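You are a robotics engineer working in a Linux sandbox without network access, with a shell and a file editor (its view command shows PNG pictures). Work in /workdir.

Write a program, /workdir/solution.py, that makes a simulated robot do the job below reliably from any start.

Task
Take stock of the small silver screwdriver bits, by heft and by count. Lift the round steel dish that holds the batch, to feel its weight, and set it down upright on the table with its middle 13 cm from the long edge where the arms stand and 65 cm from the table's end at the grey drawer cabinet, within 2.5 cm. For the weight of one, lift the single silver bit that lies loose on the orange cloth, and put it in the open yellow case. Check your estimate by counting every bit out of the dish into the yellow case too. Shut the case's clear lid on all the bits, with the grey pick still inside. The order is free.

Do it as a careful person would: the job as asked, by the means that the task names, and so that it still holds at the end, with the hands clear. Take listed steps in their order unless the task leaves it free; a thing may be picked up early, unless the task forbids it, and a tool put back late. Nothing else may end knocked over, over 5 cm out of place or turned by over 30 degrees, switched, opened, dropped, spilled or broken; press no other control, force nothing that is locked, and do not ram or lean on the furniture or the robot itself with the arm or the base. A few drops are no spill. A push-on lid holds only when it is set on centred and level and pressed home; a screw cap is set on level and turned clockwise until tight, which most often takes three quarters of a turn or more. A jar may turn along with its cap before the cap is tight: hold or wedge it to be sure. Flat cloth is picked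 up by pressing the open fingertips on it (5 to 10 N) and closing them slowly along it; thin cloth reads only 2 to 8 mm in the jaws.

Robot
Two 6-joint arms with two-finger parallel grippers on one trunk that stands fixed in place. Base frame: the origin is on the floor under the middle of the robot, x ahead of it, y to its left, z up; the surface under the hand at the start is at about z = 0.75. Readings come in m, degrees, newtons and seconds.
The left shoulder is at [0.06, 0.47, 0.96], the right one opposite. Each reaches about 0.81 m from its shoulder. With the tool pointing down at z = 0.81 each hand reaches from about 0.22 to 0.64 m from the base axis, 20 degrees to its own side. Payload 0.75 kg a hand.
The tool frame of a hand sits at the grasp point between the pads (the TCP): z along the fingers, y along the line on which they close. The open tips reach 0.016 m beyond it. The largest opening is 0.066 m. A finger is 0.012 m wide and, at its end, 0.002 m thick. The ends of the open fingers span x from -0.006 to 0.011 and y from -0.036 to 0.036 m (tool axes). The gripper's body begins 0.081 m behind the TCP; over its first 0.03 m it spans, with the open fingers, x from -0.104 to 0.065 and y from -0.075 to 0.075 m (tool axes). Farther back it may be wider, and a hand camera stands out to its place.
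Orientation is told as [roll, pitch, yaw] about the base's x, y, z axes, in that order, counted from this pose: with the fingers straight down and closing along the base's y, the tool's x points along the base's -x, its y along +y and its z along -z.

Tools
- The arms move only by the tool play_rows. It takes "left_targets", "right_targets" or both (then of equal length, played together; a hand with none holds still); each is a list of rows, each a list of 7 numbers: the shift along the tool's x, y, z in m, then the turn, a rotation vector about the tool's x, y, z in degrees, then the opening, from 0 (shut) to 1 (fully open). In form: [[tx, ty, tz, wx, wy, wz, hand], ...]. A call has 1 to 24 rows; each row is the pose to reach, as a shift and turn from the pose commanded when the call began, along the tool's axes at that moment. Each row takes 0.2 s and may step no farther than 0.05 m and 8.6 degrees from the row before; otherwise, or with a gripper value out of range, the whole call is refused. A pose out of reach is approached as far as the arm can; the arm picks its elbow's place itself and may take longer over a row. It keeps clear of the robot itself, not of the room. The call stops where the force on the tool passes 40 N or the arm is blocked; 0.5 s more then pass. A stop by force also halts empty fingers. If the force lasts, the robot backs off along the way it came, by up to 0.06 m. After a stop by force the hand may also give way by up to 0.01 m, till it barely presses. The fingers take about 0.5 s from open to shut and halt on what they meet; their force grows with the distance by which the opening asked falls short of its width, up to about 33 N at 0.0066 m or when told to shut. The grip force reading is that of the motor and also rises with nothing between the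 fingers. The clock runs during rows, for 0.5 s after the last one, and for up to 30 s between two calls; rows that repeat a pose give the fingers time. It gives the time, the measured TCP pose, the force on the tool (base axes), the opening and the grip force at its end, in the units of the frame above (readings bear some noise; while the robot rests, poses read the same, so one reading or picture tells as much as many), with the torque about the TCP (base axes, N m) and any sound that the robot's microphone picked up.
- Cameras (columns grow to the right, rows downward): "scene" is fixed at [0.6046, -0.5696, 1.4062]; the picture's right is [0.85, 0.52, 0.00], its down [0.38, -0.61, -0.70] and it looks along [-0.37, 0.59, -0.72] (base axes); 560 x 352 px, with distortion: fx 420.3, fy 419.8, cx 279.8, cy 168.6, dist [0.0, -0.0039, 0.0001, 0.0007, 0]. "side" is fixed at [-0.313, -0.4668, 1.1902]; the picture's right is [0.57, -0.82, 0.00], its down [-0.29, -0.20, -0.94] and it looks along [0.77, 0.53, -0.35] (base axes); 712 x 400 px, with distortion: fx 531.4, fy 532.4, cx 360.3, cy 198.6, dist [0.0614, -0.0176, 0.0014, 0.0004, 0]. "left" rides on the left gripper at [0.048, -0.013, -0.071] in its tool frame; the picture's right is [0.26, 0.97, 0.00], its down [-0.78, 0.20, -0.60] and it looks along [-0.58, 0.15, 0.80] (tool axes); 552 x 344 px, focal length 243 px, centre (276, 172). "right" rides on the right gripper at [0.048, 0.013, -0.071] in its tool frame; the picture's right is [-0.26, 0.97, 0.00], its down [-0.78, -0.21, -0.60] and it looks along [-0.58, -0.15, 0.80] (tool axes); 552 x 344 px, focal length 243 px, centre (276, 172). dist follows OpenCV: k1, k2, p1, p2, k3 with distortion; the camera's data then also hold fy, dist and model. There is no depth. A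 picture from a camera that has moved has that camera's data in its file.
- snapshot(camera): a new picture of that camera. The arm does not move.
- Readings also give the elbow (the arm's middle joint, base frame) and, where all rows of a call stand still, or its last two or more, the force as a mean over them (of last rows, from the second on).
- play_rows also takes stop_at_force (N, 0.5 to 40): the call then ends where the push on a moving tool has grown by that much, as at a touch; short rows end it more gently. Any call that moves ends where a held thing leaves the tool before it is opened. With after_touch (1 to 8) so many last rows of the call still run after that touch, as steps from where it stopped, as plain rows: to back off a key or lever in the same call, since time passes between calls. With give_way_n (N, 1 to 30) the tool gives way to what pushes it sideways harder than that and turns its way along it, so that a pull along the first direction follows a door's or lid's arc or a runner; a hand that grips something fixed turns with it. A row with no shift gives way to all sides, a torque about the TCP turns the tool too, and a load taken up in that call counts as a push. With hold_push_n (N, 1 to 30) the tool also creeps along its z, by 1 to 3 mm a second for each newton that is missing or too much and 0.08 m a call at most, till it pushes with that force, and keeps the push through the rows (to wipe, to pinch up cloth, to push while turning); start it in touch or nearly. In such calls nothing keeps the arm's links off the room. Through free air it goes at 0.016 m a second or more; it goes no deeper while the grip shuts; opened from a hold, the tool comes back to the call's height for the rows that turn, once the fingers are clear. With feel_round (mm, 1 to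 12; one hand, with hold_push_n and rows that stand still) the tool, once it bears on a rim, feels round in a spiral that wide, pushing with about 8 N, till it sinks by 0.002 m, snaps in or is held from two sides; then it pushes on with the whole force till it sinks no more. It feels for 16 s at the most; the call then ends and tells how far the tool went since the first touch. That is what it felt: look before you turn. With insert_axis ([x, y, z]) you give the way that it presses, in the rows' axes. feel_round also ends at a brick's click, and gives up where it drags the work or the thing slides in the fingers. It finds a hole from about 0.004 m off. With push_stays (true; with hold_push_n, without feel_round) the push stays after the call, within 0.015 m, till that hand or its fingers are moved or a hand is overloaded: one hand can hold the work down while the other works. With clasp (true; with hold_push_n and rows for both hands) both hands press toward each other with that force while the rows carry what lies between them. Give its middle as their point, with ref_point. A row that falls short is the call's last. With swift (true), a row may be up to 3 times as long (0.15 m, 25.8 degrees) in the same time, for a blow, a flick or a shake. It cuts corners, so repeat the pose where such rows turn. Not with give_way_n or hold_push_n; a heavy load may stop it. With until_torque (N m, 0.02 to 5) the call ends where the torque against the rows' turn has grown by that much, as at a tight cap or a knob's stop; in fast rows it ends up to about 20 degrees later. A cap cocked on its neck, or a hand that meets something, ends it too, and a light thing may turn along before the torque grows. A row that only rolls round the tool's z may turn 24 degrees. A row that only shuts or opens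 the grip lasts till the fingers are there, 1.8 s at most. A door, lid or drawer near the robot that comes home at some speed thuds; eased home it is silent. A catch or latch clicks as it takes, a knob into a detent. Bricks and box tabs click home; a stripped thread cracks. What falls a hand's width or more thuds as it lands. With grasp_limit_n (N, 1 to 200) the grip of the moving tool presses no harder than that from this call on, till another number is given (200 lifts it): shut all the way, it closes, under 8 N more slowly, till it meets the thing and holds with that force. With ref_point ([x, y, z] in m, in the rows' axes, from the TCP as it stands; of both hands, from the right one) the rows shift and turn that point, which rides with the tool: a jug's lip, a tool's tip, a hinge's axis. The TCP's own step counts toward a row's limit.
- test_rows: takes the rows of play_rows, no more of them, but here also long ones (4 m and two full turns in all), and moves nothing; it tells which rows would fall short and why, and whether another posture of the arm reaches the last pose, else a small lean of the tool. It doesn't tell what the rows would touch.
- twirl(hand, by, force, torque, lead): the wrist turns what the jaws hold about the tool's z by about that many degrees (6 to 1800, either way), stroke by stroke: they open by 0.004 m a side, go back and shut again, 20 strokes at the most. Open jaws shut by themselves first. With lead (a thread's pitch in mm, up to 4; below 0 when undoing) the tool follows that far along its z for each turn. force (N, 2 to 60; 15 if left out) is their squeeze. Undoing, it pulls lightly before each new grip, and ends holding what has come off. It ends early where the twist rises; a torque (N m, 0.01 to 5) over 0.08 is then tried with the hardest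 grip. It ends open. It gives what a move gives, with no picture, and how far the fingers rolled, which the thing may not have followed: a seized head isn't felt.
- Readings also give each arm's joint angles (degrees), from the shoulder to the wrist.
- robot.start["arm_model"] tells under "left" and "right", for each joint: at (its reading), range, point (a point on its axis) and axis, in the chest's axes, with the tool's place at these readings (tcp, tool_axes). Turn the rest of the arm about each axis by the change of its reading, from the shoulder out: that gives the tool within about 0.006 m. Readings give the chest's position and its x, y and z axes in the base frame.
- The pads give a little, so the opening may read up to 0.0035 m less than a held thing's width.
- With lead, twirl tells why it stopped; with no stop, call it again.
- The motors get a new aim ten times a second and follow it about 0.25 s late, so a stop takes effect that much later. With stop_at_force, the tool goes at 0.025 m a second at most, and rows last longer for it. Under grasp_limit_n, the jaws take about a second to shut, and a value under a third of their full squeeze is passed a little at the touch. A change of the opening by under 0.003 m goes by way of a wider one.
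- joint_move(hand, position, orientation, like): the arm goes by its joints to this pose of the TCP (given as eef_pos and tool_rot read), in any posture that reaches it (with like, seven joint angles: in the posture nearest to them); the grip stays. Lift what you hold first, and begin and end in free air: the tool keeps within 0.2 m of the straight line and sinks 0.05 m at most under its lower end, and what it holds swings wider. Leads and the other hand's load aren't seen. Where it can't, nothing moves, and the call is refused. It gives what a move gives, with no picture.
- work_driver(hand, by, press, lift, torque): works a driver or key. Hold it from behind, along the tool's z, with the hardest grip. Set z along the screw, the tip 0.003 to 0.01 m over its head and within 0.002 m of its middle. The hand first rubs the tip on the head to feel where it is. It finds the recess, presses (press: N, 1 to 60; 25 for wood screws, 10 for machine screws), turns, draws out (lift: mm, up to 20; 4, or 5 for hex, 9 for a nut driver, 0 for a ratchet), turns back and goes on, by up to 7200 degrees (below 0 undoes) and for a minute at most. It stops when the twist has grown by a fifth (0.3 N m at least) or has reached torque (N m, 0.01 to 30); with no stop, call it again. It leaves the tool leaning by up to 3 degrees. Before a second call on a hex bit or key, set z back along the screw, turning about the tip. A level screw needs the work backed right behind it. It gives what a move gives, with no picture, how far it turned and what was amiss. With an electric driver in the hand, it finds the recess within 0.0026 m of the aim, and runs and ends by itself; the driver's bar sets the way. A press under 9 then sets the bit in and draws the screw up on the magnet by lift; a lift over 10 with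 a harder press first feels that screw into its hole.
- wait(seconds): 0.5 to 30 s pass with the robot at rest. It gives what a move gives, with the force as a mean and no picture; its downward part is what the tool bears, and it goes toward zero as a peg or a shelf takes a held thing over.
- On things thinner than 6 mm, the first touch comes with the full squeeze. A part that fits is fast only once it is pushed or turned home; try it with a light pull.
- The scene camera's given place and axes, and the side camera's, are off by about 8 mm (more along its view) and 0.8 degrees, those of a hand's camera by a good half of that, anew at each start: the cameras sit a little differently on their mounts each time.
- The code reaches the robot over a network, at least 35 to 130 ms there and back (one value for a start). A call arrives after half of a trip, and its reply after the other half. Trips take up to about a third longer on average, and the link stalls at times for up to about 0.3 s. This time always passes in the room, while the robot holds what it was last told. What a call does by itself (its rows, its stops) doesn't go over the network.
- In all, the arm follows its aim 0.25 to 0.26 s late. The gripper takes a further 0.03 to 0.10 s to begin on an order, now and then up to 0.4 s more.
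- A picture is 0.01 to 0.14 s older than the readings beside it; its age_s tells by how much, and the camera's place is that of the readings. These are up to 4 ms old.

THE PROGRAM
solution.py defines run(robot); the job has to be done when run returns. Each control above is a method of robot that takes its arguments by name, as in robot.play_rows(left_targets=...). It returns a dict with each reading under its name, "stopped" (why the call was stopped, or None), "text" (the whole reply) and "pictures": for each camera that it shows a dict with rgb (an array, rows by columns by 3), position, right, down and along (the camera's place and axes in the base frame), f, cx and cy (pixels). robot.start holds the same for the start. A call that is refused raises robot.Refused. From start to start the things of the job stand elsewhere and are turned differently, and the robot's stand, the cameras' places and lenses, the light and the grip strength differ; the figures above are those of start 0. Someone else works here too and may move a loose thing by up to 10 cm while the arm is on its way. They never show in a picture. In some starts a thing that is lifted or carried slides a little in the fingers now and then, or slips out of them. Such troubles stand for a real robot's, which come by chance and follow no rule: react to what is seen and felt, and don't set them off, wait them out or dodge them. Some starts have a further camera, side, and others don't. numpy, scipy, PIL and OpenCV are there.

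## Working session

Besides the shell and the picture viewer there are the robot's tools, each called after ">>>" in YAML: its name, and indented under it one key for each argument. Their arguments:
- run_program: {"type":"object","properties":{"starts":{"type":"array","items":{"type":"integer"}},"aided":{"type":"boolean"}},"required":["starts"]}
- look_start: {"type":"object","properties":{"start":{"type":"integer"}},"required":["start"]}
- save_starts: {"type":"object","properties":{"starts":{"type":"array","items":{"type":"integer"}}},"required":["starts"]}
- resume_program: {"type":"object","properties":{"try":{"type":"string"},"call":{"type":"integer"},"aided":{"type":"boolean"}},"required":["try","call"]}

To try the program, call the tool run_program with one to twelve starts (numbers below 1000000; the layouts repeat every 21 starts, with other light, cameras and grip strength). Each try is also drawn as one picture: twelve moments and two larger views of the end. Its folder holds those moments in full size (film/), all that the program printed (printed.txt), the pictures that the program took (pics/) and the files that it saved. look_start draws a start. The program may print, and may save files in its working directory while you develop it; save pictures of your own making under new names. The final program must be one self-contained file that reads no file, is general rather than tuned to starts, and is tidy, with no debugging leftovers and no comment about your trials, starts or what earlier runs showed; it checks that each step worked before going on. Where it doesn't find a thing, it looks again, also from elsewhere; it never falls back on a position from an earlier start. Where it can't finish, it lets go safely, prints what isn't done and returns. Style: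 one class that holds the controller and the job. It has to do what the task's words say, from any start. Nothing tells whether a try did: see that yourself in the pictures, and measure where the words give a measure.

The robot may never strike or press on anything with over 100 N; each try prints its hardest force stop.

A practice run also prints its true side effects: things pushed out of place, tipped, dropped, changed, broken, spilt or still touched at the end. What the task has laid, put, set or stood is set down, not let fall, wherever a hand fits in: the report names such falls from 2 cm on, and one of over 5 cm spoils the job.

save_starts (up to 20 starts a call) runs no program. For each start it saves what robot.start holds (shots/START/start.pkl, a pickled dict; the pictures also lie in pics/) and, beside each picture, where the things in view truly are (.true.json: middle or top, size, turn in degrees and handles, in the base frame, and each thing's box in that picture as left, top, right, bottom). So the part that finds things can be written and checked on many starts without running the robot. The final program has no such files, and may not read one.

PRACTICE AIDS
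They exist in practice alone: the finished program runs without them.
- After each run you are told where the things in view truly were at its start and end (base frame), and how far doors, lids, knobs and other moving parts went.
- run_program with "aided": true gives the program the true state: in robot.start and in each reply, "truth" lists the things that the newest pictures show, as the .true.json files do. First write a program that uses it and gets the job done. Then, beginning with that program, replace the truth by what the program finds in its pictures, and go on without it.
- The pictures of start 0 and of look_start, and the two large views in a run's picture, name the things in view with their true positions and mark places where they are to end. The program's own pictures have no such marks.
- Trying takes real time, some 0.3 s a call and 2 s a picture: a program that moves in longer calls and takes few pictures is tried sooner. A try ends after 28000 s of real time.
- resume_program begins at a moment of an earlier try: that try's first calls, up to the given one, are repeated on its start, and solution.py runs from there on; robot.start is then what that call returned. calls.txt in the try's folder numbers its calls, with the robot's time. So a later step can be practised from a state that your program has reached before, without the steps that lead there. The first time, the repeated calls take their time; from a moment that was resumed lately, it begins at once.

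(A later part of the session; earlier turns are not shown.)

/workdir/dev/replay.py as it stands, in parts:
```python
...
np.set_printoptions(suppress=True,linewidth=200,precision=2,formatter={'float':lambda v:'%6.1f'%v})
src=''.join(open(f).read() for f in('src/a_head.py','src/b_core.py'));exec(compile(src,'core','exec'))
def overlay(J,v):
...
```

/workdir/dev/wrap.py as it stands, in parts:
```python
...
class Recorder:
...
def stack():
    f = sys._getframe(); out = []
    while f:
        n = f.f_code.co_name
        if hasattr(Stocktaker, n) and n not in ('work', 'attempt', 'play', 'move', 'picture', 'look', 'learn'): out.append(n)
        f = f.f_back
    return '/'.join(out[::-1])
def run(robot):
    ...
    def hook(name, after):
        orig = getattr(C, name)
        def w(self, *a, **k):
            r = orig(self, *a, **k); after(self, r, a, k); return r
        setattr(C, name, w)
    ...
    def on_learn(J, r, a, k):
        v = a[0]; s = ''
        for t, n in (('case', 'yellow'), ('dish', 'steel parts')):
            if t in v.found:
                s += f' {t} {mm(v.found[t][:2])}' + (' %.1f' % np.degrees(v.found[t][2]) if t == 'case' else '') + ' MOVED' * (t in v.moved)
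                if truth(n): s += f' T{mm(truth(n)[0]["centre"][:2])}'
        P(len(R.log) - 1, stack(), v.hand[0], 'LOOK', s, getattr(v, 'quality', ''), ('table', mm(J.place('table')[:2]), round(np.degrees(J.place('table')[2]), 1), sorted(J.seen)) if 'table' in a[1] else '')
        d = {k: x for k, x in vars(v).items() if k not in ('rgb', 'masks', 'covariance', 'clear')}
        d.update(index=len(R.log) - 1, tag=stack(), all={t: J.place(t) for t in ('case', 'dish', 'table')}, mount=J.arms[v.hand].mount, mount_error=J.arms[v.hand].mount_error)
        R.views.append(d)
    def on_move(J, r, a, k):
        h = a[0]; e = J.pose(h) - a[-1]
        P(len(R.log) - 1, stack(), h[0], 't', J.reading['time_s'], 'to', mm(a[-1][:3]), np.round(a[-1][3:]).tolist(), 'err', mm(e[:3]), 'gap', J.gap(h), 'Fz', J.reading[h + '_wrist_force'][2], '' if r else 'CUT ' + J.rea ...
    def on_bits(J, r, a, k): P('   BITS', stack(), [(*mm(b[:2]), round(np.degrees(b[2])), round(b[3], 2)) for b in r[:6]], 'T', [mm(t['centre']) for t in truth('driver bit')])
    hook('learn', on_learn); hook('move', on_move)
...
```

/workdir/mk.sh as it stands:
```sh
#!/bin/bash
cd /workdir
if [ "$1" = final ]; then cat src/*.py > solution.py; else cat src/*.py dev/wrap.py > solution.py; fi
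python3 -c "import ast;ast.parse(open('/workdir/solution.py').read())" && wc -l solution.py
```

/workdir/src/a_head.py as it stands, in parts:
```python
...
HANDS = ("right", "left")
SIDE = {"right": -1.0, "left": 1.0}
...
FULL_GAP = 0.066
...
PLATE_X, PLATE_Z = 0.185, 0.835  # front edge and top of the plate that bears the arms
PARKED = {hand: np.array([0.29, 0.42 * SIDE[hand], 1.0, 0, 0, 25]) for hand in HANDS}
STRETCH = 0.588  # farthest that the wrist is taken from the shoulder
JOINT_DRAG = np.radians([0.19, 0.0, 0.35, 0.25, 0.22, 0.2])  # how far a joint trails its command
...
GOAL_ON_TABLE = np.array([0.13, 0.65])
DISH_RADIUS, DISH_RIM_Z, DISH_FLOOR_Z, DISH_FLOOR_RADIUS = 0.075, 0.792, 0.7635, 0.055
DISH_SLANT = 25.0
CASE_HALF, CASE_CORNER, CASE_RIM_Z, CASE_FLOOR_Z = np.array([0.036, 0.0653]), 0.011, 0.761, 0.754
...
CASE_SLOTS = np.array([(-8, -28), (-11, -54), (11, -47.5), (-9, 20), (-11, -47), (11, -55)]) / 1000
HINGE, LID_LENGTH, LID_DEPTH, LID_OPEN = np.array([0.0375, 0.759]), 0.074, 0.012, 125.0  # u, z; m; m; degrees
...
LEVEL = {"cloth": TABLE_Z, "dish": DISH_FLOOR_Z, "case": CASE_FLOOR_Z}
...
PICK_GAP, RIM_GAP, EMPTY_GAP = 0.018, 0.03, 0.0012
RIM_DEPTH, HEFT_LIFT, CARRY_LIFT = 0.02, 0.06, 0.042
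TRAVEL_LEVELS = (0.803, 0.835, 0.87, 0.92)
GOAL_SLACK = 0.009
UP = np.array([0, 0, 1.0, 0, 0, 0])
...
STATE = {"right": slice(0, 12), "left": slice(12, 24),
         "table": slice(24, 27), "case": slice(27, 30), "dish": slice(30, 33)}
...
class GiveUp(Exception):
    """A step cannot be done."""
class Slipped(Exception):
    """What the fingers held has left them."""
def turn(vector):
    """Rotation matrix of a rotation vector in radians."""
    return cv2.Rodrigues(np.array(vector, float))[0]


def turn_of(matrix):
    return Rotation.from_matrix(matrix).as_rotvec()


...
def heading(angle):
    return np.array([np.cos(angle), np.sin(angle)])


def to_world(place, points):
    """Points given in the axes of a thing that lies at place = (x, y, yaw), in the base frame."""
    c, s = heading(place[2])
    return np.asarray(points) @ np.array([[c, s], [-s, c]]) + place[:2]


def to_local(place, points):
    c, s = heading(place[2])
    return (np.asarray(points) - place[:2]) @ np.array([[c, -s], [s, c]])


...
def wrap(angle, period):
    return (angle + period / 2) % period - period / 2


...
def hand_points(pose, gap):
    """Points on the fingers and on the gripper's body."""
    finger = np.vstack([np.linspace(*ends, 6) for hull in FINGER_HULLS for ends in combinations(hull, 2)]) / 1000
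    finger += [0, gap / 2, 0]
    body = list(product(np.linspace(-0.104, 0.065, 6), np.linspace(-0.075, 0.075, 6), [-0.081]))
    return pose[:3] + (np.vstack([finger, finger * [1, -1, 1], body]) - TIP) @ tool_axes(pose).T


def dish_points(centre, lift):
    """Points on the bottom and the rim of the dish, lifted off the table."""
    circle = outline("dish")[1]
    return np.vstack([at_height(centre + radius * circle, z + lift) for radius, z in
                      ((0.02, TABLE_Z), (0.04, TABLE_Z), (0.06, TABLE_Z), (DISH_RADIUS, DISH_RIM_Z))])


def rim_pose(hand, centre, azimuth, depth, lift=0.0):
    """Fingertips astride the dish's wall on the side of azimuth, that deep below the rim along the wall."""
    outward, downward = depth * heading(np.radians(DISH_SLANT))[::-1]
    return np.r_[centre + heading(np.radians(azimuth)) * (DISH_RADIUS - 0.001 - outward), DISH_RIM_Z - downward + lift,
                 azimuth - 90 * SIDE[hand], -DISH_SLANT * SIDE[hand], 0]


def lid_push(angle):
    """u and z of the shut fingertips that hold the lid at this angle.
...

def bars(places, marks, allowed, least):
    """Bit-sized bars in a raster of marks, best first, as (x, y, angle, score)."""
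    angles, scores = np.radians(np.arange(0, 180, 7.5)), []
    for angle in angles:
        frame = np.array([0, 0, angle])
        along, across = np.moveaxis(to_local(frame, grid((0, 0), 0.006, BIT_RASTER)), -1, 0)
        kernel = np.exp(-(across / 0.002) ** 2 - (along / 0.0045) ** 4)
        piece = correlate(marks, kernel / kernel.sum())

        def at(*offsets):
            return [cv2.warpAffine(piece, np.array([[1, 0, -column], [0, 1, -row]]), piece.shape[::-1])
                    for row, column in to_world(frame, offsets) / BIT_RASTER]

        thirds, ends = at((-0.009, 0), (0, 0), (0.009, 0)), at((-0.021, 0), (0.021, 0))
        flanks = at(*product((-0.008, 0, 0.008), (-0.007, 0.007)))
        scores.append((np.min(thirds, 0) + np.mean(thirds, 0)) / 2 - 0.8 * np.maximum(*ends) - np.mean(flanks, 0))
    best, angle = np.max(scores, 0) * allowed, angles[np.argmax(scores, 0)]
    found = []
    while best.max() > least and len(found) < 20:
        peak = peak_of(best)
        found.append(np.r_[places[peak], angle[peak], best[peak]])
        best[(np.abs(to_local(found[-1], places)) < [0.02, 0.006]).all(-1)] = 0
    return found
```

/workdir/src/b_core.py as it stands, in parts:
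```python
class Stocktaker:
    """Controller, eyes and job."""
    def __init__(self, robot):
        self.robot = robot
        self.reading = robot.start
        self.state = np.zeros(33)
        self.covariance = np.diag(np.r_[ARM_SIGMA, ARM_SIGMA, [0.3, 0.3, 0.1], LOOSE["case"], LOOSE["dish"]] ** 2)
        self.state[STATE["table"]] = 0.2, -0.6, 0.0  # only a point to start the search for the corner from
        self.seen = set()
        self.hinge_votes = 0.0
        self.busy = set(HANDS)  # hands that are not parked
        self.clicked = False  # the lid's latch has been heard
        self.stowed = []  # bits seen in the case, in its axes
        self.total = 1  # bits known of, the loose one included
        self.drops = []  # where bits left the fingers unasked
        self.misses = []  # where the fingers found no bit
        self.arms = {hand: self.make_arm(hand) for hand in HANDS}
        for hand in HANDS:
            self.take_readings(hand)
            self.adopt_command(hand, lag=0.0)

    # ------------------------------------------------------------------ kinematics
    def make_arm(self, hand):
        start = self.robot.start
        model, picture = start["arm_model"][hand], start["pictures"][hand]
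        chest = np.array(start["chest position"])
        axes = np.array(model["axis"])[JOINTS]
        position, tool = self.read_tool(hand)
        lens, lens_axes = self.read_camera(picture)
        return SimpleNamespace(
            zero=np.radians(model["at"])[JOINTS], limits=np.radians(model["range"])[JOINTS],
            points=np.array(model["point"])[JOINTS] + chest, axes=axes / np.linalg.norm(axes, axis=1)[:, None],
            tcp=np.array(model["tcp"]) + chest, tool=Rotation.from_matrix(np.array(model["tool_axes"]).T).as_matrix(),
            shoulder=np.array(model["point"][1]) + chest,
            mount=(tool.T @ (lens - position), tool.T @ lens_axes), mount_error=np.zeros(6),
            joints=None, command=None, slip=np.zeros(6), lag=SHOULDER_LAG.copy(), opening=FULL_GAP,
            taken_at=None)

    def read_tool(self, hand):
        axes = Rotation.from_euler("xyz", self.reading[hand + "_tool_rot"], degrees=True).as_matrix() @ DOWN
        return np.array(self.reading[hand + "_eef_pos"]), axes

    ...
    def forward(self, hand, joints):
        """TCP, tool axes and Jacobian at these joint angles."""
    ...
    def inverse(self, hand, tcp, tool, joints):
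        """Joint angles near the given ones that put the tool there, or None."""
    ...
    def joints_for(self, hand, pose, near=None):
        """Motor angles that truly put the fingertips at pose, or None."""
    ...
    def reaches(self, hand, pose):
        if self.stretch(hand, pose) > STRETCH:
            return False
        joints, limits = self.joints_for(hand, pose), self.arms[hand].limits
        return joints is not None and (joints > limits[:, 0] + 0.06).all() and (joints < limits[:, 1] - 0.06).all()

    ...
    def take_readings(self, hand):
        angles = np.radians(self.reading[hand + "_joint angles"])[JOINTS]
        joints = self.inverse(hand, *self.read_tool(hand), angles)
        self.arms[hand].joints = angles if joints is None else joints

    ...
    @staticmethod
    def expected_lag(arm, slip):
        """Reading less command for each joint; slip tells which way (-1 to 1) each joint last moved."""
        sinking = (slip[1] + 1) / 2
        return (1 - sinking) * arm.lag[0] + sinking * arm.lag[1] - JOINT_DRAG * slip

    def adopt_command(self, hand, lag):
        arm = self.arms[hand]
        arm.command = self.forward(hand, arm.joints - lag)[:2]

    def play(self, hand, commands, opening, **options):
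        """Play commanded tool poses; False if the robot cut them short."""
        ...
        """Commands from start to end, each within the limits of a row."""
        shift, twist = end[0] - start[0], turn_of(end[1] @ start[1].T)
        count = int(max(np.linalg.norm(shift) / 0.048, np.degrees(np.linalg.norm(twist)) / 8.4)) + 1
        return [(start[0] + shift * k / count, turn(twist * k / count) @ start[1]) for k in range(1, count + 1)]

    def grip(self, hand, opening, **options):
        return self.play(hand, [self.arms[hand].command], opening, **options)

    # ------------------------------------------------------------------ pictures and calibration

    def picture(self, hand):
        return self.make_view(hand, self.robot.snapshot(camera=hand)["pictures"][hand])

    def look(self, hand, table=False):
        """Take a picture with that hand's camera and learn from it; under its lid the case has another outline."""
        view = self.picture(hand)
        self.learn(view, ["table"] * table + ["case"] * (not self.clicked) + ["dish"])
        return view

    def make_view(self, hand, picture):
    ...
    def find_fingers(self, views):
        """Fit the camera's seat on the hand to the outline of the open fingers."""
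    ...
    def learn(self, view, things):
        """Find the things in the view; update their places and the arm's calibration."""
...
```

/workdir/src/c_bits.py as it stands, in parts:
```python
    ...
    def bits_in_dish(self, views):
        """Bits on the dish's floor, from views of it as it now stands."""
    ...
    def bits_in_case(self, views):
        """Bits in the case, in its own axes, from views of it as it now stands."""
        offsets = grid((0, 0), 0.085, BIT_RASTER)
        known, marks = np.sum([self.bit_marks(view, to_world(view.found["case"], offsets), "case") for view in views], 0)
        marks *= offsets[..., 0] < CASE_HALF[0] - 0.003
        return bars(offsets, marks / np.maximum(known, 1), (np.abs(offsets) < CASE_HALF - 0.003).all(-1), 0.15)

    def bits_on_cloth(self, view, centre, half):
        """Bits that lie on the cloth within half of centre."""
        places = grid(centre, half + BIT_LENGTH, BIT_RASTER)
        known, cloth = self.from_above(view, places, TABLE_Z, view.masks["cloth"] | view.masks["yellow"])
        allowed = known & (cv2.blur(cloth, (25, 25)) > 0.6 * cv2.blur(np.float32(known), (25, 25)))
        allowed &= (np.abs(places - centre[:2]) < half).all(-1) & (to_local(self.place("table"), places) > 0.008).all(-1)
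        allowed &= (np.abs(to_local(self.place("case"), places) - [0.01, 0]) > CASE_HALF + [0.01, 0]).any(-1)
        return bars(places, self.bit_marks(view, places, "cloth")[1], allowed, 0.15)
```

```bash
cd /workdir && python3 - <<'E'
a=open('src/a_head.py').read()
a=a.replace('''STRETCH = 0.588  # farthest that the wrist is taken from the shoulder''','''EASY_STRETCH, STRETCH = 0.55, 0.588  # wrist from shoulder: beyond the first the hand leans, the second is the limit''')
a=a.replace("0.075, 0.792, 0.7635, 0.055","0.075, 0.792, 0.764, 0.055")
a=a.replace("RIM_DEPTH, HEFT_LIFT, CARRY_LIFT = 0.02, 0.06, 0.042","RIM_DEPTH, HEFT_LIFT, CARRY_LIFT = 0.02, 0.056, 0.042")
open('src/a_head.py','w').write(a)

b=open('src/b_core.py').read()
i=b.index("    def adopt_command(");j=b.index("    # ------------------------------------------------------------------ pictures and calibration")
b=b[:i]+'''    def play(self, hand, commands, opening):
        """Play commanded tool poses; False if the robot stopped them."""
        arm = self.arms[hand]
        arm.opening = opening
        for first in range(0, len(commands), 24):
            part, (origin, axes) = commands[first:first + 24], arm.command
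            rows = [np.r_[axes.T @ (tcp - origin), np.degrees(turn_of(axes.T @ tool)), opening / FULL_GAP].tolist()
                    for tcp, tool in part]
            self.reading = self.robot.play_rows(**{hand + "_targets": rows})
            self.take_readings(hand)
            stopped = self.reading["stopped"] or "out of reach" in self.reading["text"]
            arm.command = self.read_tool(hand) if stopped else part[-1]
            self.clicked |= "click" in str(self.reading.get("heard"))
            if arm.taken_at is not None and self.gap(hand) < EMPTY_GAP:
                arm.taken_at = None
                raise Slipped
            if stopped:
                return False
        return True

    def grip(self, hand, opening):
        self.play(hand, [self.arms[hand].command], opening)

    def move(self, hand, *poses, opening=None, speed=0.15, rest=0, free=True):
        """Take the fingertips along straight lines through poses. A free move ends in the air.

        With the arm stretched out, friction alone can set off the force stop; the move then goes on more slowly."""
        for slowness in (1, 2, 4):
            track = [self.pose(hand)]
            for pose in poses:
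                change = pose - track[-1]
                stretch = max(self.stretch(hand, pose), self.stretch(hand, track[-1]))
                step = 0.2 * min(speed, np.interp(stretch, (0.5, 0.58), (0.15, 0.075))) / slowness
                count = int(max(np.linalg.norm(change[:3]) / step, np.linalg.norm(change[3:]) * slowness / 7.0)) + 1
                track += list(np.linspace(track[-1], pose, count + 1)[1:])
            if self.follow(hand, track[1:], self.arms[hand].opening if opening is None else opening, rest, free):
                return
            apart = np.linalg.norm((track[:-1] - self.pose(hand)) * [1, 1, 1, 0.002, 0.002, 0.002], axis=1)
            poses = track[apart.argmin() + 1:]
        raise GiveUp(f"the {hand} arm is blocked")

    def follow(self, hand, track, opening, rest, free):
        """Play one row for each pose, leading every joint by its friction; in free air, learn that friction."""
        arm = self.arms[hand]
        joints, commands = arm.joints, [arm.command]
        for last, pose in zip([self.pose(hand)] + track, track):
            target = self.joints_for(hand, pose, joints)
            if target is None:
                raise GiveUp("a pose is out of the arm's reach")
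            arm.slip, joints = np.clip(arm.slip + (target - joints) / 0.0025, -1, 1), target
            commands += self.steps(commands[-1], self.forward(hand, joints - self.expected_lag(arm))[:2],
                                   min(np.linalg.norm((pose - last)[:3]) + 0.014, 0.048))
        done = self.play(hand, commands[1:] + commands[-1:] * rest, opening)
        commanded = self.inverse(hand, *arm.command, arm.joints)
        if done and free and commanded is not None:
            surprise = arm.joints - commanded - self.expected_lag(arm)
            arm.lag += np.outer([0.8 - 0.2 * arm.slip[1], 0.8 + 0.2 * arm.slip[1]], surprise)
        return done

    @staticmethod
    def steps(start, end, longest):
        """Commands from start to end, none longer than that nor turning more than a row may."""
        shift, twist = end[0] - start[0], turn_of(end[1] @ start[1].T)
        count = int(max(np.linalg.norm(shift) / longest, np.degrees(np.linalg.norm(twist)) / 8.4)) + 1
        return [(start[0] + shift * k / count, turn(twist * k / count) @ start[1]) for k in range(1, count + 1)]

'''+b[j:]
b=b.replace('''    def expected_lag(arm, slip):
        """Reading less command for each joint; slip tells which way (-1 to 1) each joint last moved."""
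        sinking = (slip[1] + 1) / 2
        return (1 - sinking) * arm.lag[0] + sinking * arm.lag[1] - JOINT_DRAG * slip''','''    def expected_lag(arm):
        """Reading less command for each joint; arm.slip tells which way (-1 to 1) each joint last moved."""
        sinking = (arm.slip[1] + 1) / 2
        return (1 - sinking) * arm.lag[0] + sinking * arm.lag[1] - JOINT_DRAG * arm.slip''')
b=b.replace('''            self.adopt_command(hand, lag=0.0)
''','')
b=b.replace("joints=None, command=None,","joints=None, command=(position, tool),")
b=b.replace('''        self.clicked = False''','''        self.calibrated = set()  # hands that have seen a thing closely from several sides
        self.clicked = False''')
open('src/b_core.py','w').write(b)

c=open('src/c_bits.py').read()
c=c.replace("(np.abs(offsets) < CASE_HALF - 0.003).all(-1), 0.15)","(np.abs(offsets) < CASE_HALF - 0.003).all(-1), 0.27)")
c=c.replace("def bits_on_cloth(self, view, centre, half):","def bits_on_cloth(self, view, centre, half, least):").replace("allowed, 0.15)","allowed, least)")
open('src/c_bits.py','w').write(c)
E
cat > src/d_job.py <<'E'

    # ------------------------------------------------------------------ finding a way

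    def bearing(self, hand, point):
        x, y = point[:2] - self.arms[hand].shoulder[:2]
        return np.degrees(np.arctan2(y, x))

    def distance(self, hand, *points):
        return max(np.linalg.norm(point[:2] - self.arms[hand].shoulder[:2]) for point in points)

    def hand_for(self, *points):
        """The hand that has to reach least far."""
        return min(HANDS, key=lambda hand: self.distance(hand, *points))

    def eye_for(self, point):
        """The hand that is out already, if it can look at the point."""
        return next((hand for hand in self.busy if self.distance(hand, point) < 0.69), self.hand_for(point))

    def leaned(self, hand, pose, roll_only=False):
        """The pose, with the fingers leaned away from the shoulder as far as it takes to ease the arm."""
        ahead, aside = heading(np.radians(self.bearing(hand, pose) - pose[3]))
        step = np.r_[0, 0, 0, 0, (np.sign(aside), 0) if roll_only else (aside, -ahead)]
        return next((option for option in pose + np.arange(40)[:, None] * step if
                     self.stretch(hand, option) <= min(EASY_STRETCH + 0.002 * np.hypot(*option[4:]), STRETCH)), pose)

    def raised(self, hand, pose, z):
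        return self.leaned(hand, pose + UP * max(z - pose[2], 0))

    def over_case(self, hand, u, v, z, roll_only=False):
        case = self.place("case")
        return self.leaned(hand, np.r_[to_world(case, [u, v]), z, np.degrees(case[2]), 0, 0], roll_only)

    def room(self, points, dish=None):
        """How far points keep from the robot's plate, the case, its open lid and, if dish is 1, the outside of
        the dish's wall or, if it is -1, its inside."""
        z = points[:, 2]
        u, v = to_local(self.place("case"), points[:, :2]).T
        beyond = [(points[:, 0] - PLATE_X, z - PLATE_Z),
                  (np.abs(u) - CASE_HALF[0], np.abs(v) - CASE_HALF[1], z - CASE_RIM_Z - LID_DEPTH * self.clicked)]
        if not self.clicked:
            beyond.append((np.abs(u - 0.064) - 0.028, np.abs(v) - CASE_HALF[1], z - 0.821))
        if dish:
            wall = DISH_RADIUS - (DISH_RIM_Z - z) * np.tan(np.radians(DISH_SLANT))
            beyond.append((dish * (np.linalg.norm(points[:, :2] - self.place("dish")[:2], axis=1) - wall),
                           z - DISH_RIM_Z))
        return min(np.max(sides, axis=0).min() for sides in beyond)

    def travel(self, hand, goal, opening=None):
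        """Go to a pose on the lowest level that clears everything, with the other hand out of the way."""
        for other in self.busy - {hand}:
            self.park(other)
        self.busy.add(hand)
        gap = self.arms[hand].opening if opening is None else opening
        for level in TRAVEL_LEVELS:
            first, last = self.raised(hand, self.pose(hand), level), self.raised(hand, goal, level)
            count = max(np.linalg.norm((last - first)[:3]) / 0.029, np.linalg.norm((last - first)[3:]) / 6.8)
            route = [self.leaned(hand, pose) for pose in np.linspace(first, last, int(count) + 2)]
            if min(self.room(hand_points(pose, gap), dish=1) for pose in route) > 0.005:
                break
        self.move(hand, *route, goal, opening=gap, rest=1)

    def park(self, hand):
        self.busy.discard(hand)
        self.move(hand, self.raised(hand, self.pose(hand), TRAVEL_LEVELS[-1]))
        self.move(hand, PARKED[hand], opening=FULL_GAP, rest=1)

    # ------------------------------------------------------------------ looking round

    def survey(self):
        """Find the table's corner, the case and the dish."""
        first = {hand: self.make_view(hand, self.robot.start["pictures"][hand]) for hand in HANDS}
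        for hand in reversed(HANDS):
            self.park(hand)
        for hand in HANDS:
            view = self.picture(hand)
            self.find_fingers([first[hand], view])
            self.learn(view, ["table"])
            self.learn(first[hand], ["case", "dish"])
        for done, (x, y, pitch) in enumerate(LOOKOUTS):
            if done >= 2 and self.seen >= {"edge", "end", "case", "dish"}:
                break
            hand = self.hand_for(np.array([x, y]))
            self.travel(hand, self.leaned(hand, np.array([x, y, 0.99, 0, 0, pitch])))
            self.look(hand, table=True)
        for thing in {"case", "dish"} - self.seen:
            self.find(thing, np.array([0.39, 0.0]))

    def look_at(self, hand, point, swing, z):
        """A view of a point on the table from a little before it, swung round it by so many degrees."""
        yaw = self.bearing(hand, point) + swing
        self.travel(hand, self.leaned(hand, np.r_[point[:2] - 0.07 * heading(np.radians(yaw)), z, yaw, 0, 0]), FULL_GAP)
        return self.look(hand)

    def spots_round(self, point):
        """Places on the table to look at, nearest to the point first."""
        spots = [np.array(spot) for spot in product((0.28, 0.39, 0.5), np.arange(-0.42, 0.43, 0.12))]
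        return sorted(spots, key=lambda spot: np.linalg.norm(spot - point[:2]))

    def find(self, thing, near):
        for spot in self.spots_round(near):
            if thing in self.look_at(self.eye_for(spot), spot, 0, 0.93).found:
                return
        raise GiveUp(f"the {thing} is nowhere to be seen")

    def inspect(self, hand, thing):
        """Three close views of the thing as it now stands, from different sides; they also calibrate the arm."""
        views = []
        sense = np.sign(self.pose(hand)[3] - self.bearing(hand, self.place(thing))) or 1.0
        for swing, z in 2 * [(45, 0.865), (0, 0.85), (-45, 0.845), (-22, 0.87), (22, 0.85)]:
            view = self.look_at(hand, self.place(thing), sense * swing, z)
            if thing in view.found:
                views = [view] + views * (thing not in view.moved)
            elif not views:
                self.find(thing, self.place(thing))
            if len(views) == 3:
                self.calibrated.add(hand)
                return views
        raise GiveUp(f"the {thing} cannot be made out")

    # ------------------------------------------------------------------ holding and weighing

    def load(self, hand):
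        return -self.reading.get(hand + "_mean force", self.reading[hand + "_wrist_force"])[2]

    def weigh(self, hand):
        """The load on the hand; the mean of rising and sinking cancels most of the joints' friction."""
        pose, loads = self.pose(hand), []
        for stop in (pose + 0.012 * UP, pose):
            self.move(hand, stop, speed=0.05, rest=4)
            loads.append(self.load(hand))
        return np.mean(loads)

    def touch_down(self, hand, pose):
        """Sink towards a pose that lies on the ground, in small steps, till the fingertips are felt to bear."""
        self.move(hand, pose + 0.009 * UP, speed=0.05, rest=3)
        in_the_air = self.load(hand)
        for height in (0.001, -0.0005, -0.002, -0.0035):
            self.move(hand, pose + height * UP, speed=0.025, rest=3, free=False)
            if self.load(hand) < in_the_air - 2.0:
                return

    def take(self, hand, widest):
        """Shut the fingers; True if they hold something no wider than that."""
        self.grip(hand, 0.0)
        if EMPTY_GAP < self.gap(hand) < widest:
            self.arms[hand].taken_at = self.pose(hand)[2]
        return self.arms[hand].taken_at is not None

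    def release(self, hand, opening):
        self.arms[hand].taken_at = None
        self.grip(hand, opening)

    def let_go(self):
        """Set down what a hand still holds, and take both hands away."""
        for hand in list(self.busy):
            arm, pose = self.arms[hand], self.pose(hand)
            if arm.taken_at is not None:
                level, arm.taken_at = arm.taken_at, None
                self.move(hand, pose + UP * (level - pose[2]), speed=0.04, free=False)
                self.release(hand, PICK_GAP)
            self.park(hand)

    # ------------------------------------------------------------------ the bits

    def pick_pose(self, hand, bit, ground):
        """Fingertips on the ground on either side of the bit, shifted across it where a wall is near; or None."""
        bearing, across, options = self.bearing(hand, bit), heading(bit[2] + np.pi / 2), []
        for half_turn, shift in product((0, -180, 180), (0, 0.002, -0.002, 0.004, -0.004, 0.0055, -0.0055)):
            swing = wrap(np.degrees(bit[2]) - bearing, 180) + half_turn
            pose = self.leaned(hand, np.r_[bit[:2] + shift * across, LEVEL[ground], bearing + swing, 0, 0])
            room = self.room(hand_points(pose + 0.002 * UP, PICK_GAP), dish=-1 if ground == "dish" else 1)
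            if room > -0.006 and self.reaches(hand, pose):
                options.append((min(room, 0.003) - 0.3 * abs(shift) - 1e-5 * abs(swing), pose))
        return max(options, key=lambda option: option[0])[1] if options else None

    def hover(self, hand, pose):
        """A view from as low over the pose as the open fingers have room for."""
        for z in pose[2] + np.arange(0.04, 0.1, 0.01):
            if self.room(hand_points(self.raised(hand, pose, z), FULL_GAP), dish=1) > 0.005:
                break
        self.travel(hand, self.raised(hand, pose, z), FULL_GAP)
        return self.look(hand)

    def line_up(self, hand, bit, ground, views):
        """Hover over a bit and look again; the pose to take it in, or None. The views showed it in the dish."""
        for _ in range(3):
            pose = self.pick_pose(hand, bit, ground)
            if pose is None:
                return None
            view = self.hover(hand, pose)
            if ground == "cloth":
                bits = self.bits_on_cloth(view, bit, 0.04, 0.17)
            else:
                bits = [] if "dish" in view.moved else self.bits_in_dish(views + [view] * ("dish" in view.found))
            if not bits:
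                return None
            last, bit = bit, min(bits, key=lambda other: np.linalg.norm(other[:2] - bit[:2]))
            if np.linalg.norm(bit[:2] - last[:2]) < 0.012 and abs(wrap(bit[2] - last[2], np.pi)) < 0.3:
                return self.pick_pose(hand, bit, ground)
        return None

    def pick(self, hand, bit, ground, views):
        """Take a bit and lift it; False if the fingers did not get it."""
        pose = self.line_up(hand, bit, ground, views)
        if pose is None:
            return False
        weigh = ground == "cloth" and not self.stowed
        tare = self.weigh(hand) if weigh else 0.0
        self.grip(hand, PICK_GAP)
        self.touch_down(hand, pose)
        held = self.take(hand, 0.0045 if ground == "cloth" else 0.009)
        if not held:
            self.release(hand, 0.012)
        self.move(hand, self.raised(hand, pose, TRAVEL_LEVELS[0]), speed=0.06)
        if held and weigh:
            print(f"One bit weighs {self.weigh(hand) - tare:.1f} N; the joints tell no finer than about 1 N.")
        return held

    def put_in_case(self, hand):
        """Lay the held bit in a free place of the case."""
        slot = max(CASE_SLOTS, key=lambda slot: min([1] + [np.abs(to_local(bit, slot) / [0.016, 0.005]).max()
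                                                           for bit in self.stowed]))
        for z in (0.8, 0.79, 0.79, 0.84, 0.79, 0.87, 0.79):
            self.travel(hand, self.over_case(hand, *slot, z))
            view = self.look(hand)
            if z < 0.8 and "case" in view.found and "case" not in view.moved:
                break
        else:
            raise GiveUp("the case is not under the hand")
        self.move(hand, self.over_case(hand, *slot, CASE_FLOOR_Z + 0.012), speed=0.05, rest=1)
        self.move(hand, self.over_case(hand, *slot, CASE_FLOOR_Z + 0.001), speed=0.03, rest=1, free=False)
        self.release(hand, self.gap(hand) + 0.006)
        self.move(hand, self.over_case(hand, *slot, TRAVEL_LEVELS[0]), speed=0.06)

    def ferry(self, hand, bit, ground, views=None):
        """Take one bit to the case and count what lies there afterwards; False if no bit was lifted."""
        if hand not in self.calibrated:
            self.inspect(hand, "case")
        try:
            if not self.pick(hand, bit, ground, views):
                self.misses.append(bit[:2])
                return False
            self.put_in_case(hand)
        except Slipped:
            self.drops.append(self.pose(hand)[:2])
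        self.stowed = self.bits_in_case(self.inspect(hand, "case"))
        return True

    def untried(self, bits):
        """The bits, less those that the fingers have missed too often for how clearly they show."""
        return [bit for bit in bits
                if sum(np.linalg.norm(bit[:2] - miss) < 0.008 for miss in self.misses) < bit[3] / 0.06]

    def fetch_from_cloth(self, near, looks):
        """Search the cloth round a point and ferry the first bit that is found; faint ones count in a second round."""
        for sense, least in ((1, 0.26), (-1, 0.17)):
            for done, spot in enumerate(self.spots_round(near)[:looks]):
                view = self.look_at(self.eye_for(spot), spot, sense * 25 * (-1) ** done, 0.87)
                for bit in self.untried(self.bits_on_cloth(view, spot, 0.14, least))[:2]:
                    if self.ferry(self.hand_for(bit, self.place("case")), bit, "cloth"):
                        return True
        return False

    def stow_loose_bit(self):
        self.inspect(self.hand_for(self.place("case")), "case")
        for looks in (6, 6, 6, 24, 6):
            self.fetch_from_cloth(self.drops.pop() if self.drops else self.place("case"), looks)
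            if self.stowed:
                self.drops.clear()
                return
        raise GiveUp("it was not found or not held")

    def count_out(self):
        """Ferry bits till the dish is seen empty, then gather those that were dropped or are missed."""
        for _ in range(30):
            hand = self.hand_for(self.place("dish"), self.place("case"))
            views = self.inspect(hand, "dish")
            bits = self.untried(self.bits_in_dish(views))
            self.total = max(self.total, len(self.stowed) + sum(bit[3] > 0.2 for bit in bits))
            if bits:
                self.ferry(hand, bits[0], "dish", views)
            elif self.drops:
                self.fetch_from_cloth(self.drops.pop(), 4)
            elif len(self.stowed) >= self.total or not self.fetch_from_cloth(self.place("case"), 12):
                print(f"By count the batch was {len(self.stowed) - 1} bits; with the loose one, {len(self.stowed)} "
                      f"are seen in the case, of {self.total} seen before.")
                return
        raise GiveUp("the dish does not get empty")

    # ------------------------------------------------------------------ the dish

    def goal(self):
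        if not self.seen >= {"edge", "end"}:
            raise GiveUp("the table's corner was not seen")
        return to_world(self.place("table"), GOAL_ON_TABLE)

    def plan_carry(self, target):
        """Hand, side of the rim and free spot that bring the dish nearest to the target."""
        centre = self.place("dish")[:2]
        for spot in np.linspace(target, centre, int(np.linalg.norm(target - centre) / 0.01) + 2):
            if self.room(dish_points(spot, 0)) < 0 and np.linalg.norm(spot - centre) > 0.001:
                continue
            for hand in sorted(HANDS, key=lambda hand: self.distance(hand, centre, spot)):
                for azimuth in SIDE[hand] * np.array([112, 127, 97, 142, 82, 157, 67]):
                    poses = [rim_pose(hand, place, azimuth, RIM_DEPTH, lift)
                             for place in (centre, spot) for lift in (0, HEFT_LIFT)]
                    if all(self.reaches(hand, pose) and self.room(hand_points(pose, RIM_GAP)) > 0.003 for pose in poses):
                        return hand, azimuth, spot
        raise GiveUp("no hand can take the dish")

    def dish_route(self, start, end):
        """Waypoints that lead the dish past the front of the case, and the lift that clears what is in the way."""
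        route = np.linspace(start, end, int(np.linalg.norm(end - start) / 0.015) + 2)
        for point in route[1:-1]:
            while point[0] > PLATE_X + DISH_RADIUS + 0.008 and self.room(dish_points(point, 0)) < 0.005:
                point[0] -= 0.004
        clear = min(self.room(dish_points(point, CARRY_LIFT - 0.015)) for point in route) > 0
        return route, CARRY_LIFT if clear else 0.1

    def carry_dish(self, target, weigh=False):
        """Take the dish by its wall and set it down at or towards the target; False if it was not held throughout."""
        hand, azimuth, spot = self.plan_carry(target)
        if hand not in self.calibrated:
            self.inspect(hand, "dish")
            return False

        def at(depth, lift=0.0, centre=None):
            return rim_pose(hand, self.place("dish")[:2] if centre is None else centre, azimuth, depth, lift)

        for depth in (-0.09, -0.03):
            self.travel(hand, self.leaned(hand, at(depth)), FULL_GAP)
            view = self.look(hand)
            if "dish" not in view.found or "dish" in view.moved:
                return False
        tare = self.weigh(hand) if weigh else 0.0
        self.move(hand, at(-0.01), opening=RIM_GAP, speed=0.05)
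        self.move(hand, at(RIM_DEPTH), speed=0.05, rest=1)
        held = self.take(hand, 0.008)
        try:
            if held:
                route, lift = self.dish_route(self.place("dish")[:2], spot)
                self.move(hand, at(RIM_DEPTH, CARRY_LIFT), speed=0.05)
                if weigh:
                    self.move(hand, at(RIM_DEPTH, HEFT_LIFT), speed=0.05)
                    print(f"The dish with its batch weighs about {self.weigh(hand) - tare:.1f} N.")
                self.move(hand, *[at(RIM_DEPTH, lift, point) for point in route], speed=0.08)
                self.move(hand, at(RIM_DEPTH, 0.018, spot), speed=0.04, free=False)
                self.move(hand, at(RIM_DEPTH, -0.002, spot), speed=0.03, rest=1, free=False)
        except Slipped:
            held = False
        self.release(hand, 0.025)
        pose = self.pose(hand)
        self.state[STATE["dish"]][:2] += pose[:2] - at(RIM_DEPTH)[:2]
        self.covariance[STATE["dish"], STATE["dish"]] += np.diag([0.01, 0.01, 0]) ** 2
        self.move(hand, pose + at(-0.04) - at(RIM_DEPTH), speed=0.06)
        return held

    def heft_dish(self):
        """Lift the dish with its batch; it goes to its goal now unless it is handier for counting where it stands."""
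        for _ in range(7):
            dish, case = self.place("dish")[:2], self.place("case")
            targets = [dish, self.goal()] if self.seen >= {"edge", "end"} else [dish]
            target = min(targets, key=lambda spot: self.distance(self.hand_for(spot, case), spot, case))
            if self.carry_dish(target, weigh=True):
                return
            self.inspect(self.eye_for(self.place("dish")), "dish")
        raise GiveUp("the dish could not be held")

    def place_dish(self):
        for _ in range(8):
            self.inspect(self.eye_for(self.place("dish")), "dish")
            if np.linalg.norm(self.place("dish")[:2] - self.goal()) < GOAL_SLACK:
                return
            self.carry_dish(self.goal())
        raise GiveUp("the dish does not come to its place")

    # ------------------------------------------------------------------ the lid

    def shut_lid(self):
        """Sweep the lid over with the shut fingers and press on it till the latch clicks."""
        for _ in range(4):
            hand = self.hand_for(self.place("case"))
            self.inspect(hand, "case")

            def at(u, z):
                return self.over_case(hand, u, 0, z, roll_only=True)

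            self.travel(hand, at(-0.02, 0.86))
            if "case" in self.look(hand).moved:
                continue
            self.travel(hand, at(0.115, 0.86), 0.0)
            self.move(hand, at(0.115, 0.767), speed=0.06)
            angles = [131, 125, 120, 115, 110, 105, 100, 92, 85, 72, 60, 45, 30, 16, 3]
            self.move(hand, *[at(*lid_push(angle)) for angle in angles], at(-0.018, 0.776), speed=0.05, free=False)
            for z in (0.768, 0.764, 0.76):
                if not self.clicked:
                    self.move(hand, at(-0.018, z), speed=0.03, rest=1, free=False)
            self.move(hand, at(-0.025, TRAVEL_LEVELS[0]), speed=0.06)
            if self.clicked:
                return
        raise GiveUp("its latch did not click")

    # ------------------------------------------------------------------ the job

    def attempt(self, step, name):
        """Do a step, once more if it fails; True if it worked."""
        for last in (False, True):
            try:
                step()
                return True
            except (GiveUp, self.robot.Refused) as reason:
                if last:
                    print(f"Not done: {name} ({reason}).")
                self.let_go()
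        return False

    def work(self):
        if not self.attempt(self.survey, "the whole job"):
            return
        loose = self.attempt(self.stow_loose_bit, "putting the loose bit in the case")
        self.attempt(self.heft_dish, "hefting the dish")
        if self.attempt(self.count_out, "counting the bits into the case") and loose:
            self.attempt(self.shut_lid, "shutting the lid")
        else:
            print("Not done: shutting the lid (bits are still out).")
        self.attempt(self.place_dish, "setting the dish in its place")
        self.let_go()


def run(robot):
    Stocktaker(robot).work()
E
python3 - <<'E'
a=open('/workdir/src/a_head.py').read()
a=a.replace('''GOAL_SLACK =''','''LOOKOUTS = [(0.29, -0.28, 22), (0.34, -0.14, 3), (0.34, 0.05, 3), (0.29, 0.15, 25), (0.29, -0.47, 10),
            (0.25, -0.52, 25), (0.25, -0.3, 30), (0.25, 0.3, 30)]  # x, y, pitch
GOAL_SLACK =''')
open('/workdir/src/a_head.py','w').write(a)
w=open('/workdir/dev/wrap.py').read()
w=w.replace("'' if r else 'CUT ' + J.reading['text'][:200], ","").replace("round(b[3], 2)","round(float(b[3]), 2)").replace("round(np.degrees(J.place('table')[2]), 1)","round(float(np.degrees(J.place('table')[2])), 1)")
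w=w.replace("'play', 'move',","'play', 'move', 'follow',")
w=w.replace("    try:\n        C(R)","""    def on_play(J, r, a, k):
        if not r: P('   STOP', len(R.log) - 1, J.reading['stopped'], J.reading['text'][-200:].replace(chr(10), ' '))
    hook('play', on_play)
    lg = C.let_go
    def let_go(self):
        if sys.exc_info()[1]: P('   GIVEUP', traceback.format_exc()[-900:]); builtins.print('giveup:', sys.exc_info()[1])
        lg(self)
    C.let_go = let_go
    si = Slipped.__init__
    def slipped(self): P('   SLIPPED', len(R.log) - 1, R.log[-1][2]['stopped'], R.log[-1][2].get('heard')); builtins.print('slipped at', len(R.log) - 1, stack()); si(self)
    Slipped.__init__ = slipped
    try:
        C(R)""")
open('/workdir/dev/wrap.py','w').write(w)
E
./mk.sh
```

```text
1251 solution.py
```

>>> run_program:
  starts: [0,1,8]
  aided: true

```text
start 0: the program ran to its end; ended at 318 s after 188 calls; force stops 0; side effects: none; picture: runs/010_start0/film.png
truly, at the start (base frame, m): steel parts dish middle [0.38, -0.25, 0.771], turned -90.0 degrees; orange work table top [0.69, 0.372, 0.75], turned -90.0 degrees; driver bit middle [0.316, -0.03, 0.752], turned -90.0 degrees; yellow bit case middle [0.399, -0.06, 0.756], turned -90.0 degrees; driver bit middle [0.396, -0.235, 0.766], turned -90.0 degrees; driver bit middle [0.366, -0.265, 0.766], turned -90.0 degrees; bit case lid middle [0.465, -0.06, 0.786], turned to 125.3 degrees (shut 0.0, open 180.0); plastic opening pick middle [0.393, -0.019, 0.755], turned -90.0 degrees; blue parts tray middle [0.62, -0.27, 0.759], turned -87.0 degrees
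truly, at the end (base frame, m): steel parts dish middle [0.365, 0.107, 0.771], turned -98.0 degrees; orange work table top [0.69, 0.372, 0.75], turned -90.0 degrees; driver bit middle [0.381, -0.091, 0.756], turned 178.0 degrees; yellow bit case middle [0.393, -0.06, 0.756], turned -92.0 degrees; driver bit middle [0.4, -0.111, 0.756], turned 178.0 degrees; driver bit middle [0.378, -0.113, 0.756], turned 175.0 degrees; bit case lid middle [0.394, -0.06, 0.766], turned to 0.1 degrees (shut 0.0, open 180.0); dryer heat switch middle [0.599, 0.487, 0.798], slid to -0.0 (shut 0.0, open 0.009); blue parts tray middle [0.62, -0.27, 0.759], turned -87.0 degrees; dusting brush middle [0.644, -0.47, 0.754], turned -6.0 degrees; hair dryer middle [0.645, 0.531, 0.792], turned -99.0 degrees
truly, parts that move: bit case lid turns from 0 (shut) to 180 (open) degrees: 125.3 at the start, 0.1 to 126.4 on the way, 0.1 at the end; dryer heat switch slides from 0 (shut) to 9 (open) mm: -0 at the start, -0 to -0 on the way, -0 at the end; socket box switch turns from -12 (shut) to 12 (open) degrees: 12 at the start, 12 to 12 on the way, 12 at the end
One bit weighs -0.3 N; the joints tell no finer than about 1 N.
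The dish with its batch weighs about 2.7 N.
By count the batch was 2 bits; with the loose one, 3 are seen in the case, of 3 seen before.

start 1: the program ran to its end; ended at 559 s after 295 calls; force stops 0; side effects: none; picture: runs/010_start1/film.png
truly, at the start (base frame, m): steel parts dish middle [0.38, -0.15, 0.771], turned -90.0 degrees; driver bit middle [0.316, 0.07, 0.752], turned -90.0 degrees; yellow bit case middle [0.399, 0.04, 0.756], turned -90.0 degrees; driver bit middle [0.396, -0.135, 0.766], turned -90.0 degrees; driver bit middle [0.366, -0.165, 0.766], turned -90.0 degrees; bit case lid middle [0.465, 0.04, 0.786], turned to 125.3 degrees (shut 0.0, open 180.0); plastic opening pick middle [0.393, 0.081, 0.755], turned -90.0 degrees; blue parts tray middle [0.62, -0.17, 0.759], turned -87.0 degrees; hair dryer cord middle [0.626, 0.208, 0.756]
truly, at the end (base frame, m): steel parts dish middle [0.369, 0.198, 0.771], turned -85.0 degrees; driver bit middle [0.384, 0.009, 0.756], turned 3.0 degrees; yellow bit case middle [0.393, 0.032, 0.756], turned -87.0 degrees; driver bit middle [0.389, -0.011, 0.756], turned 2.0 degrees; driver bit middle [0.387, -0.022, 0.756], turned 1.0 degrees; bit case lid middle [0.394, 0.032, 0.766], turned to 0.0 degrees (shut 0.0, open 180.0); dusting brush middle [0.644, -0.37, 0.754], turned -6.0 degrees; plastic opening pick middle [0.386, 0.075, 0.755], turned -86.0 degrees
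truly, parts that move: bit case lid turns from 0 (shut) to 180 (open) degrees: 125.3 at the start, 0 to 126.7 on the way, 0 at the end; socket box switch turns from -12 (shut) to 12 (open) degrees: 12 at the start, 12 to 12 on the way, 12 at the end; silver laptop lid turns from 0 (shut) to 130 (open) degrees: -0 at the start, -0 to -0 on the way, -0 at the end; dryer heat switch slides from 0 (shut) to 9 (open) mm: -0 at the start, -0 to -0 on the way, -0 at the end
One bit weighs 0.1 N; the joints tell no finer than about 1 N.
The dish with its batch weighs about 3.7 N.
slipped at 169 count_out/ferry/put_in_case/travel
By count the batch was 1 bits; with the loose one, 2 are seen in the case, of 3 seen before.

start 8: the program ran to its end; ended at 545 s after 286 calls; force stops 0; side effects: none; picture: runs/010_start8/film.png
truly, at the start (base frame, m): steel parts dish middle [0.33, -0.1, 0.771], turned -90.0 degrees; driver bit middle [0.266, 0.12, 0.752], turned -90.0 degrees; yellow bit case middle [0.349, 0.09, 0.756], turned -90.0 degrees; driver bit middle [0.346, -0.085, 0.766], turned -90.0 degrees; driver bit middle [0.316, -0.115, 0.766], turned -90.0 degrees; bit case lid middle [0.415, 0.09, 0.786], turned to 125.3 degrees (shut 0.0, open 180.0); plastic opening pick middle [0.343, 0.131, 0.755], turned -90.0 degrees; hair dryer cord middle [0.576, 0.258, 0.756]; blue parts tray middle [0.57, -0.12, 0.759], turned -87.0 degrees
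truly, at the end (base frame, m): steel parts dish middle [0.319, 0.256, 0.771], turned -84.0 degrees; driver bit middle [0.344, 0.06, 0.756], turned 2.0 degrees; yellow bit case middle [0.347, 0.083, 0.756], turned -89.0 degrees; driver bit middle [0.34, 0.038, 0.756], turned 1.0 degrees; driver bit middle [0.343, 0.031, 0.756], turned 2.0 degrees; bit case lid middle [0.348, 0.083, 0.766], turned to 0.1 degrees (shut 0.0, open 180.0); plastic opening pick middle [0.342, 0.129, 0.755], turned -90.0 degrees; hair dryer cord middle [0.576, 0.258, 0.756]; dusting brush middle [0.594, -0.319, 0.754], turned -6.0 degrees
truly, parts that move: bit case lid turns from 0 (shut) to 180 (open) degrees: 125.3 at the start, 0.1 to 125.7 on the way, 0.1 at the end; dryer heat switch slides from 0 (shut) to 9 (open) mm: -0 at the start, -0 to -0 on the way, -0 at the end; socket box switch turns from -12 (shut) to 12 (open) degrees: 12 at the start, 12 to 12 on the way, 12 at the end; silver laptop lid turns from 0 (shut) to 130 (open) degrees: -0 at the start, -0 to -0 on the way, -0 at the end; dryer power switch slides from 0 (shut) to 9 (open) mm: -0 at the start, -0 to -0 on the way, -0 at the end; tweezers leg turns from 0 (shut) to 5 (open) degrees: -0 at the start, -0 to -0 on the way, -0 at the end
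One bit weighs -0.0 N; the joints tell no finer than about 1 N.
The dish with its batch weighs about 3.0 N.
By count the batch was 0 bits; with the loose one, 1 are seen in the case, of 3 seen before.
```

```bash
cd /workdir && for s in 0 1 8; do echo == $s; grep -E "BITS (ferry|count_out|[a-z_/]*ferry) |TAKE|SLIP|STOP|GIVE|MOVED|click" runs/010_start$s/out.txt | sed 's/count_out\///; s/stow_loose_bit\///' | cut -c1-215 | uniq | head -24; done
```

```text
== 0
5 survey r LOOK  case [380.5, -55.4] 1.7 MOVED T[399.0, -60.0] dish [365.7, -249.2] MOVED T[380.0, -250.0] {'case': (True, 80, 81, True), 'dish': (True, 90, 90, True)} 
   TAKE True 0.003
   BITS fetch_from_cloth/ferry [(-12.0, -31.0, 0, 0.54)] T [[387.0, -90.0, 756.0], [396.0, -235.0, 766.0], [366.0, -265.0, 766.0]]
   TAKE True 0.0026
   BITS count_out [(414.4, -248.6, 60, 0.38), (369.4, -266.6, 75, 0.33)] T [[387.0, -90.0, 756.0], [417.0, -249.0, 766.0], [372.0, -267.0, 766.0]]
   TAKE False 0.0
   BITS count_out [(369.7, -265.8, 75, 0.35), (416.7, -246.8, 45, 0.31)] T [[387.0, -90.0, 756.0], [419.0, -247.0, 766.0], [372.0, -266.0, 766.0]]
   TAKE True 0.0026
   BITS ferry [(-13.0, -52.0, 0, 0.57), (-11.0, -32.0, 0, 0.52)] T [[386.0, -95.0, 756.0], [419.0, -247.0, 766.0], [384.0, -115.0, 756.0]]
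   BITS count_out [(416.8, -245.5, 45, 0.32)] T [[386.0, -95.0, 756.0], [419.0, -247.0, 766.0], [384.0, -115.0, 756.0]]
   TAKE True 0.003
   BITS ferry [(-11.0, -31.0, 0, 0.52), (-15.0, -54.0, 172, 0.52), (9.0, -50.0, 0, 0.46)] T [[386.0, -93.0, 756.0], [406.0, -112.0, 756.0], [383.0, -115.0, 756.0]]
   BITS count_out [] T [[386.0, -93.0, 756.0], [406.0, -112.0, 756.0], [383.0, -115.0, 756.0]]
158 shut_lid r t 262.1 to [379.7, -62.4, 776.0] [-0.0, 0.0, 0.0] err [0.2, -2.2, -4.3] gap 0.0 Fz -5.9 click
   TAKE True 0.0023
== 1
5 survey r LOOK  case [392.5, 45.4] -3.0 MOVED T[399.0, 40.0] dish [361.9, -148.1] MOVED T[380.0, -150.0] {'case': (True, 70, 70, True), 'dish': (True, 90, 90, True)} 
   TAKE True 0.003
   BITS fetch_from_cloth/ferry [(-14.0, -26.0, 0, 0.54)] T [[387.0, 12.0, 756.0], [396.0, -135.0, 766.0], [366.0, -165.0, 766.0]]
   TAKE True 0.0037
   BITS count_out [(375.9, 214.8, 98, 0.33), (347.9, 183.8, 98, 0.31), (359.9, 145.8, 0, 0.11)] T [[387.0, 12.0, 756.0], [385.0, 214.0, 766.0], [357.0, 183.0, 766.0]]
   TAKE True 0.0033
   BITS ferry [(-14.0, -25.0, 0, 0.46), (-9.0, -48.0, 0, 0.39)] T [[387.0, 11.0, 756.0], [391.0, -13.0, 756.0], [357.0, 183.0, 766.0]]
   BITS count_out [(348.2, 185.1, 98, 0.33)] T [[387.0, 11.0, 756.0], [391.0, -13.0, 756.0], [357.0, 183.0, 766.0]]
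   TAKE True 0.0033
   SLIPPED 169 stopped in row 11 (left hand): the held thing left the tool; the commanded pose is now the measured one None
   BITS ferry [(-13.0, -24.0, 0, 0.53), (-9.0, -47.0, 0, 0.44)] T [[387.0, 11.0, 756.0], [391.0, -13.0, 756.0], [348.0, 60.0, 752.0]]
   BITS count_out [] T [[387.0, 11.0, 756.0], [391.0, -13.0, 756.0], [348.0, 60.0, 752.0]]
   TAKE True 0.0033
   BITS fetch_from_cloth/ferry [(-14.0, -23.0, 0, 0.47), (-12.0, -53.0, 0, 0.34)] T [[387.0, 10.0, 756.0], [391.0, -10.0, 756.0], [389.0, -20.0, 756.0]]
   BITS count_out [] T [[387.0, 10.0, 756.0], [391.0, -10.0, 756.0], [389.0, -20.0, 756.0]]
286 shut_lid l t 543.4 to [372.6, 33.6, 776.0] [0.0, 0.0, 0.0] err [0.7, 3.6, -5.4] gap 0.0 Fz -6.6 click
== 8
   TAKE True 0.0029
   BITS fetch_from_cloth/ferry [(-7.0, -26.0, 0, 0.46)] T [[345.0, 65.0, 756.0], [346.0, -85.0, 766.0], [316.0, -115.0, 766.0]]
   TAKE True 0.0032
   BITS count_out [(307.3, 242.2, 98, 0.27), (335.3, 275.2, 105, 0.26), (310.3, 204.2, 172, 0.09)] T [[345.0, 65.0, 756.0], [334.0, 275.0, 766.0], [305.0, 241.0, 766.0]]
   TAKE False 0.0
   BITS count_out [(335.8, 274.2, 105, 0.31), (286.8, 241.2, 90, 0.23), (311.8, 204.2, 172, 0.1)] T [[345.0, 65.0, 756.0], [335.0, 275.0, 766.0], [285.0, 238.0, 766.0]]
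   TAKE True 0.0032
   BITS ferry [(-7.0, -25.0, 0, 0.41), (-11.0, -48.0, 0, 0.32)] T [[344.0, 62.0, 756.0], [340.0, 38.0, 756.0], [285.0, 238.0, 766.0]]
   BITS count_out [(287.0, 242.0, 90, 0.26), (312.0, 205.0, 172, 0.1)] T [[344.0, 62.0, 756.0], [340.0, 38.0, 756.0], [285.0, 238.0, 766.0]]
   TAKE True 0.0032
   BITS ferry [(-6.0, -23.0, 0, 0.45)] T [[344.0, 60.0, 756.0], [340.0, 38.0, 756.0], [344.0, 31.0, 756.0]]
   BITS count_out [] T [[344.0, 60.0, 756.0], [340.0, 38.0, 756.0], [344.0, 31.0, 756.0]]
277 shut_lid l t 530.3 to [335.3, 84.6, 776.0] [2.0, 0.0, 0.0] err [-0.7, 2.9, -4.0] gap 0.0 Fz -6.7 click
```

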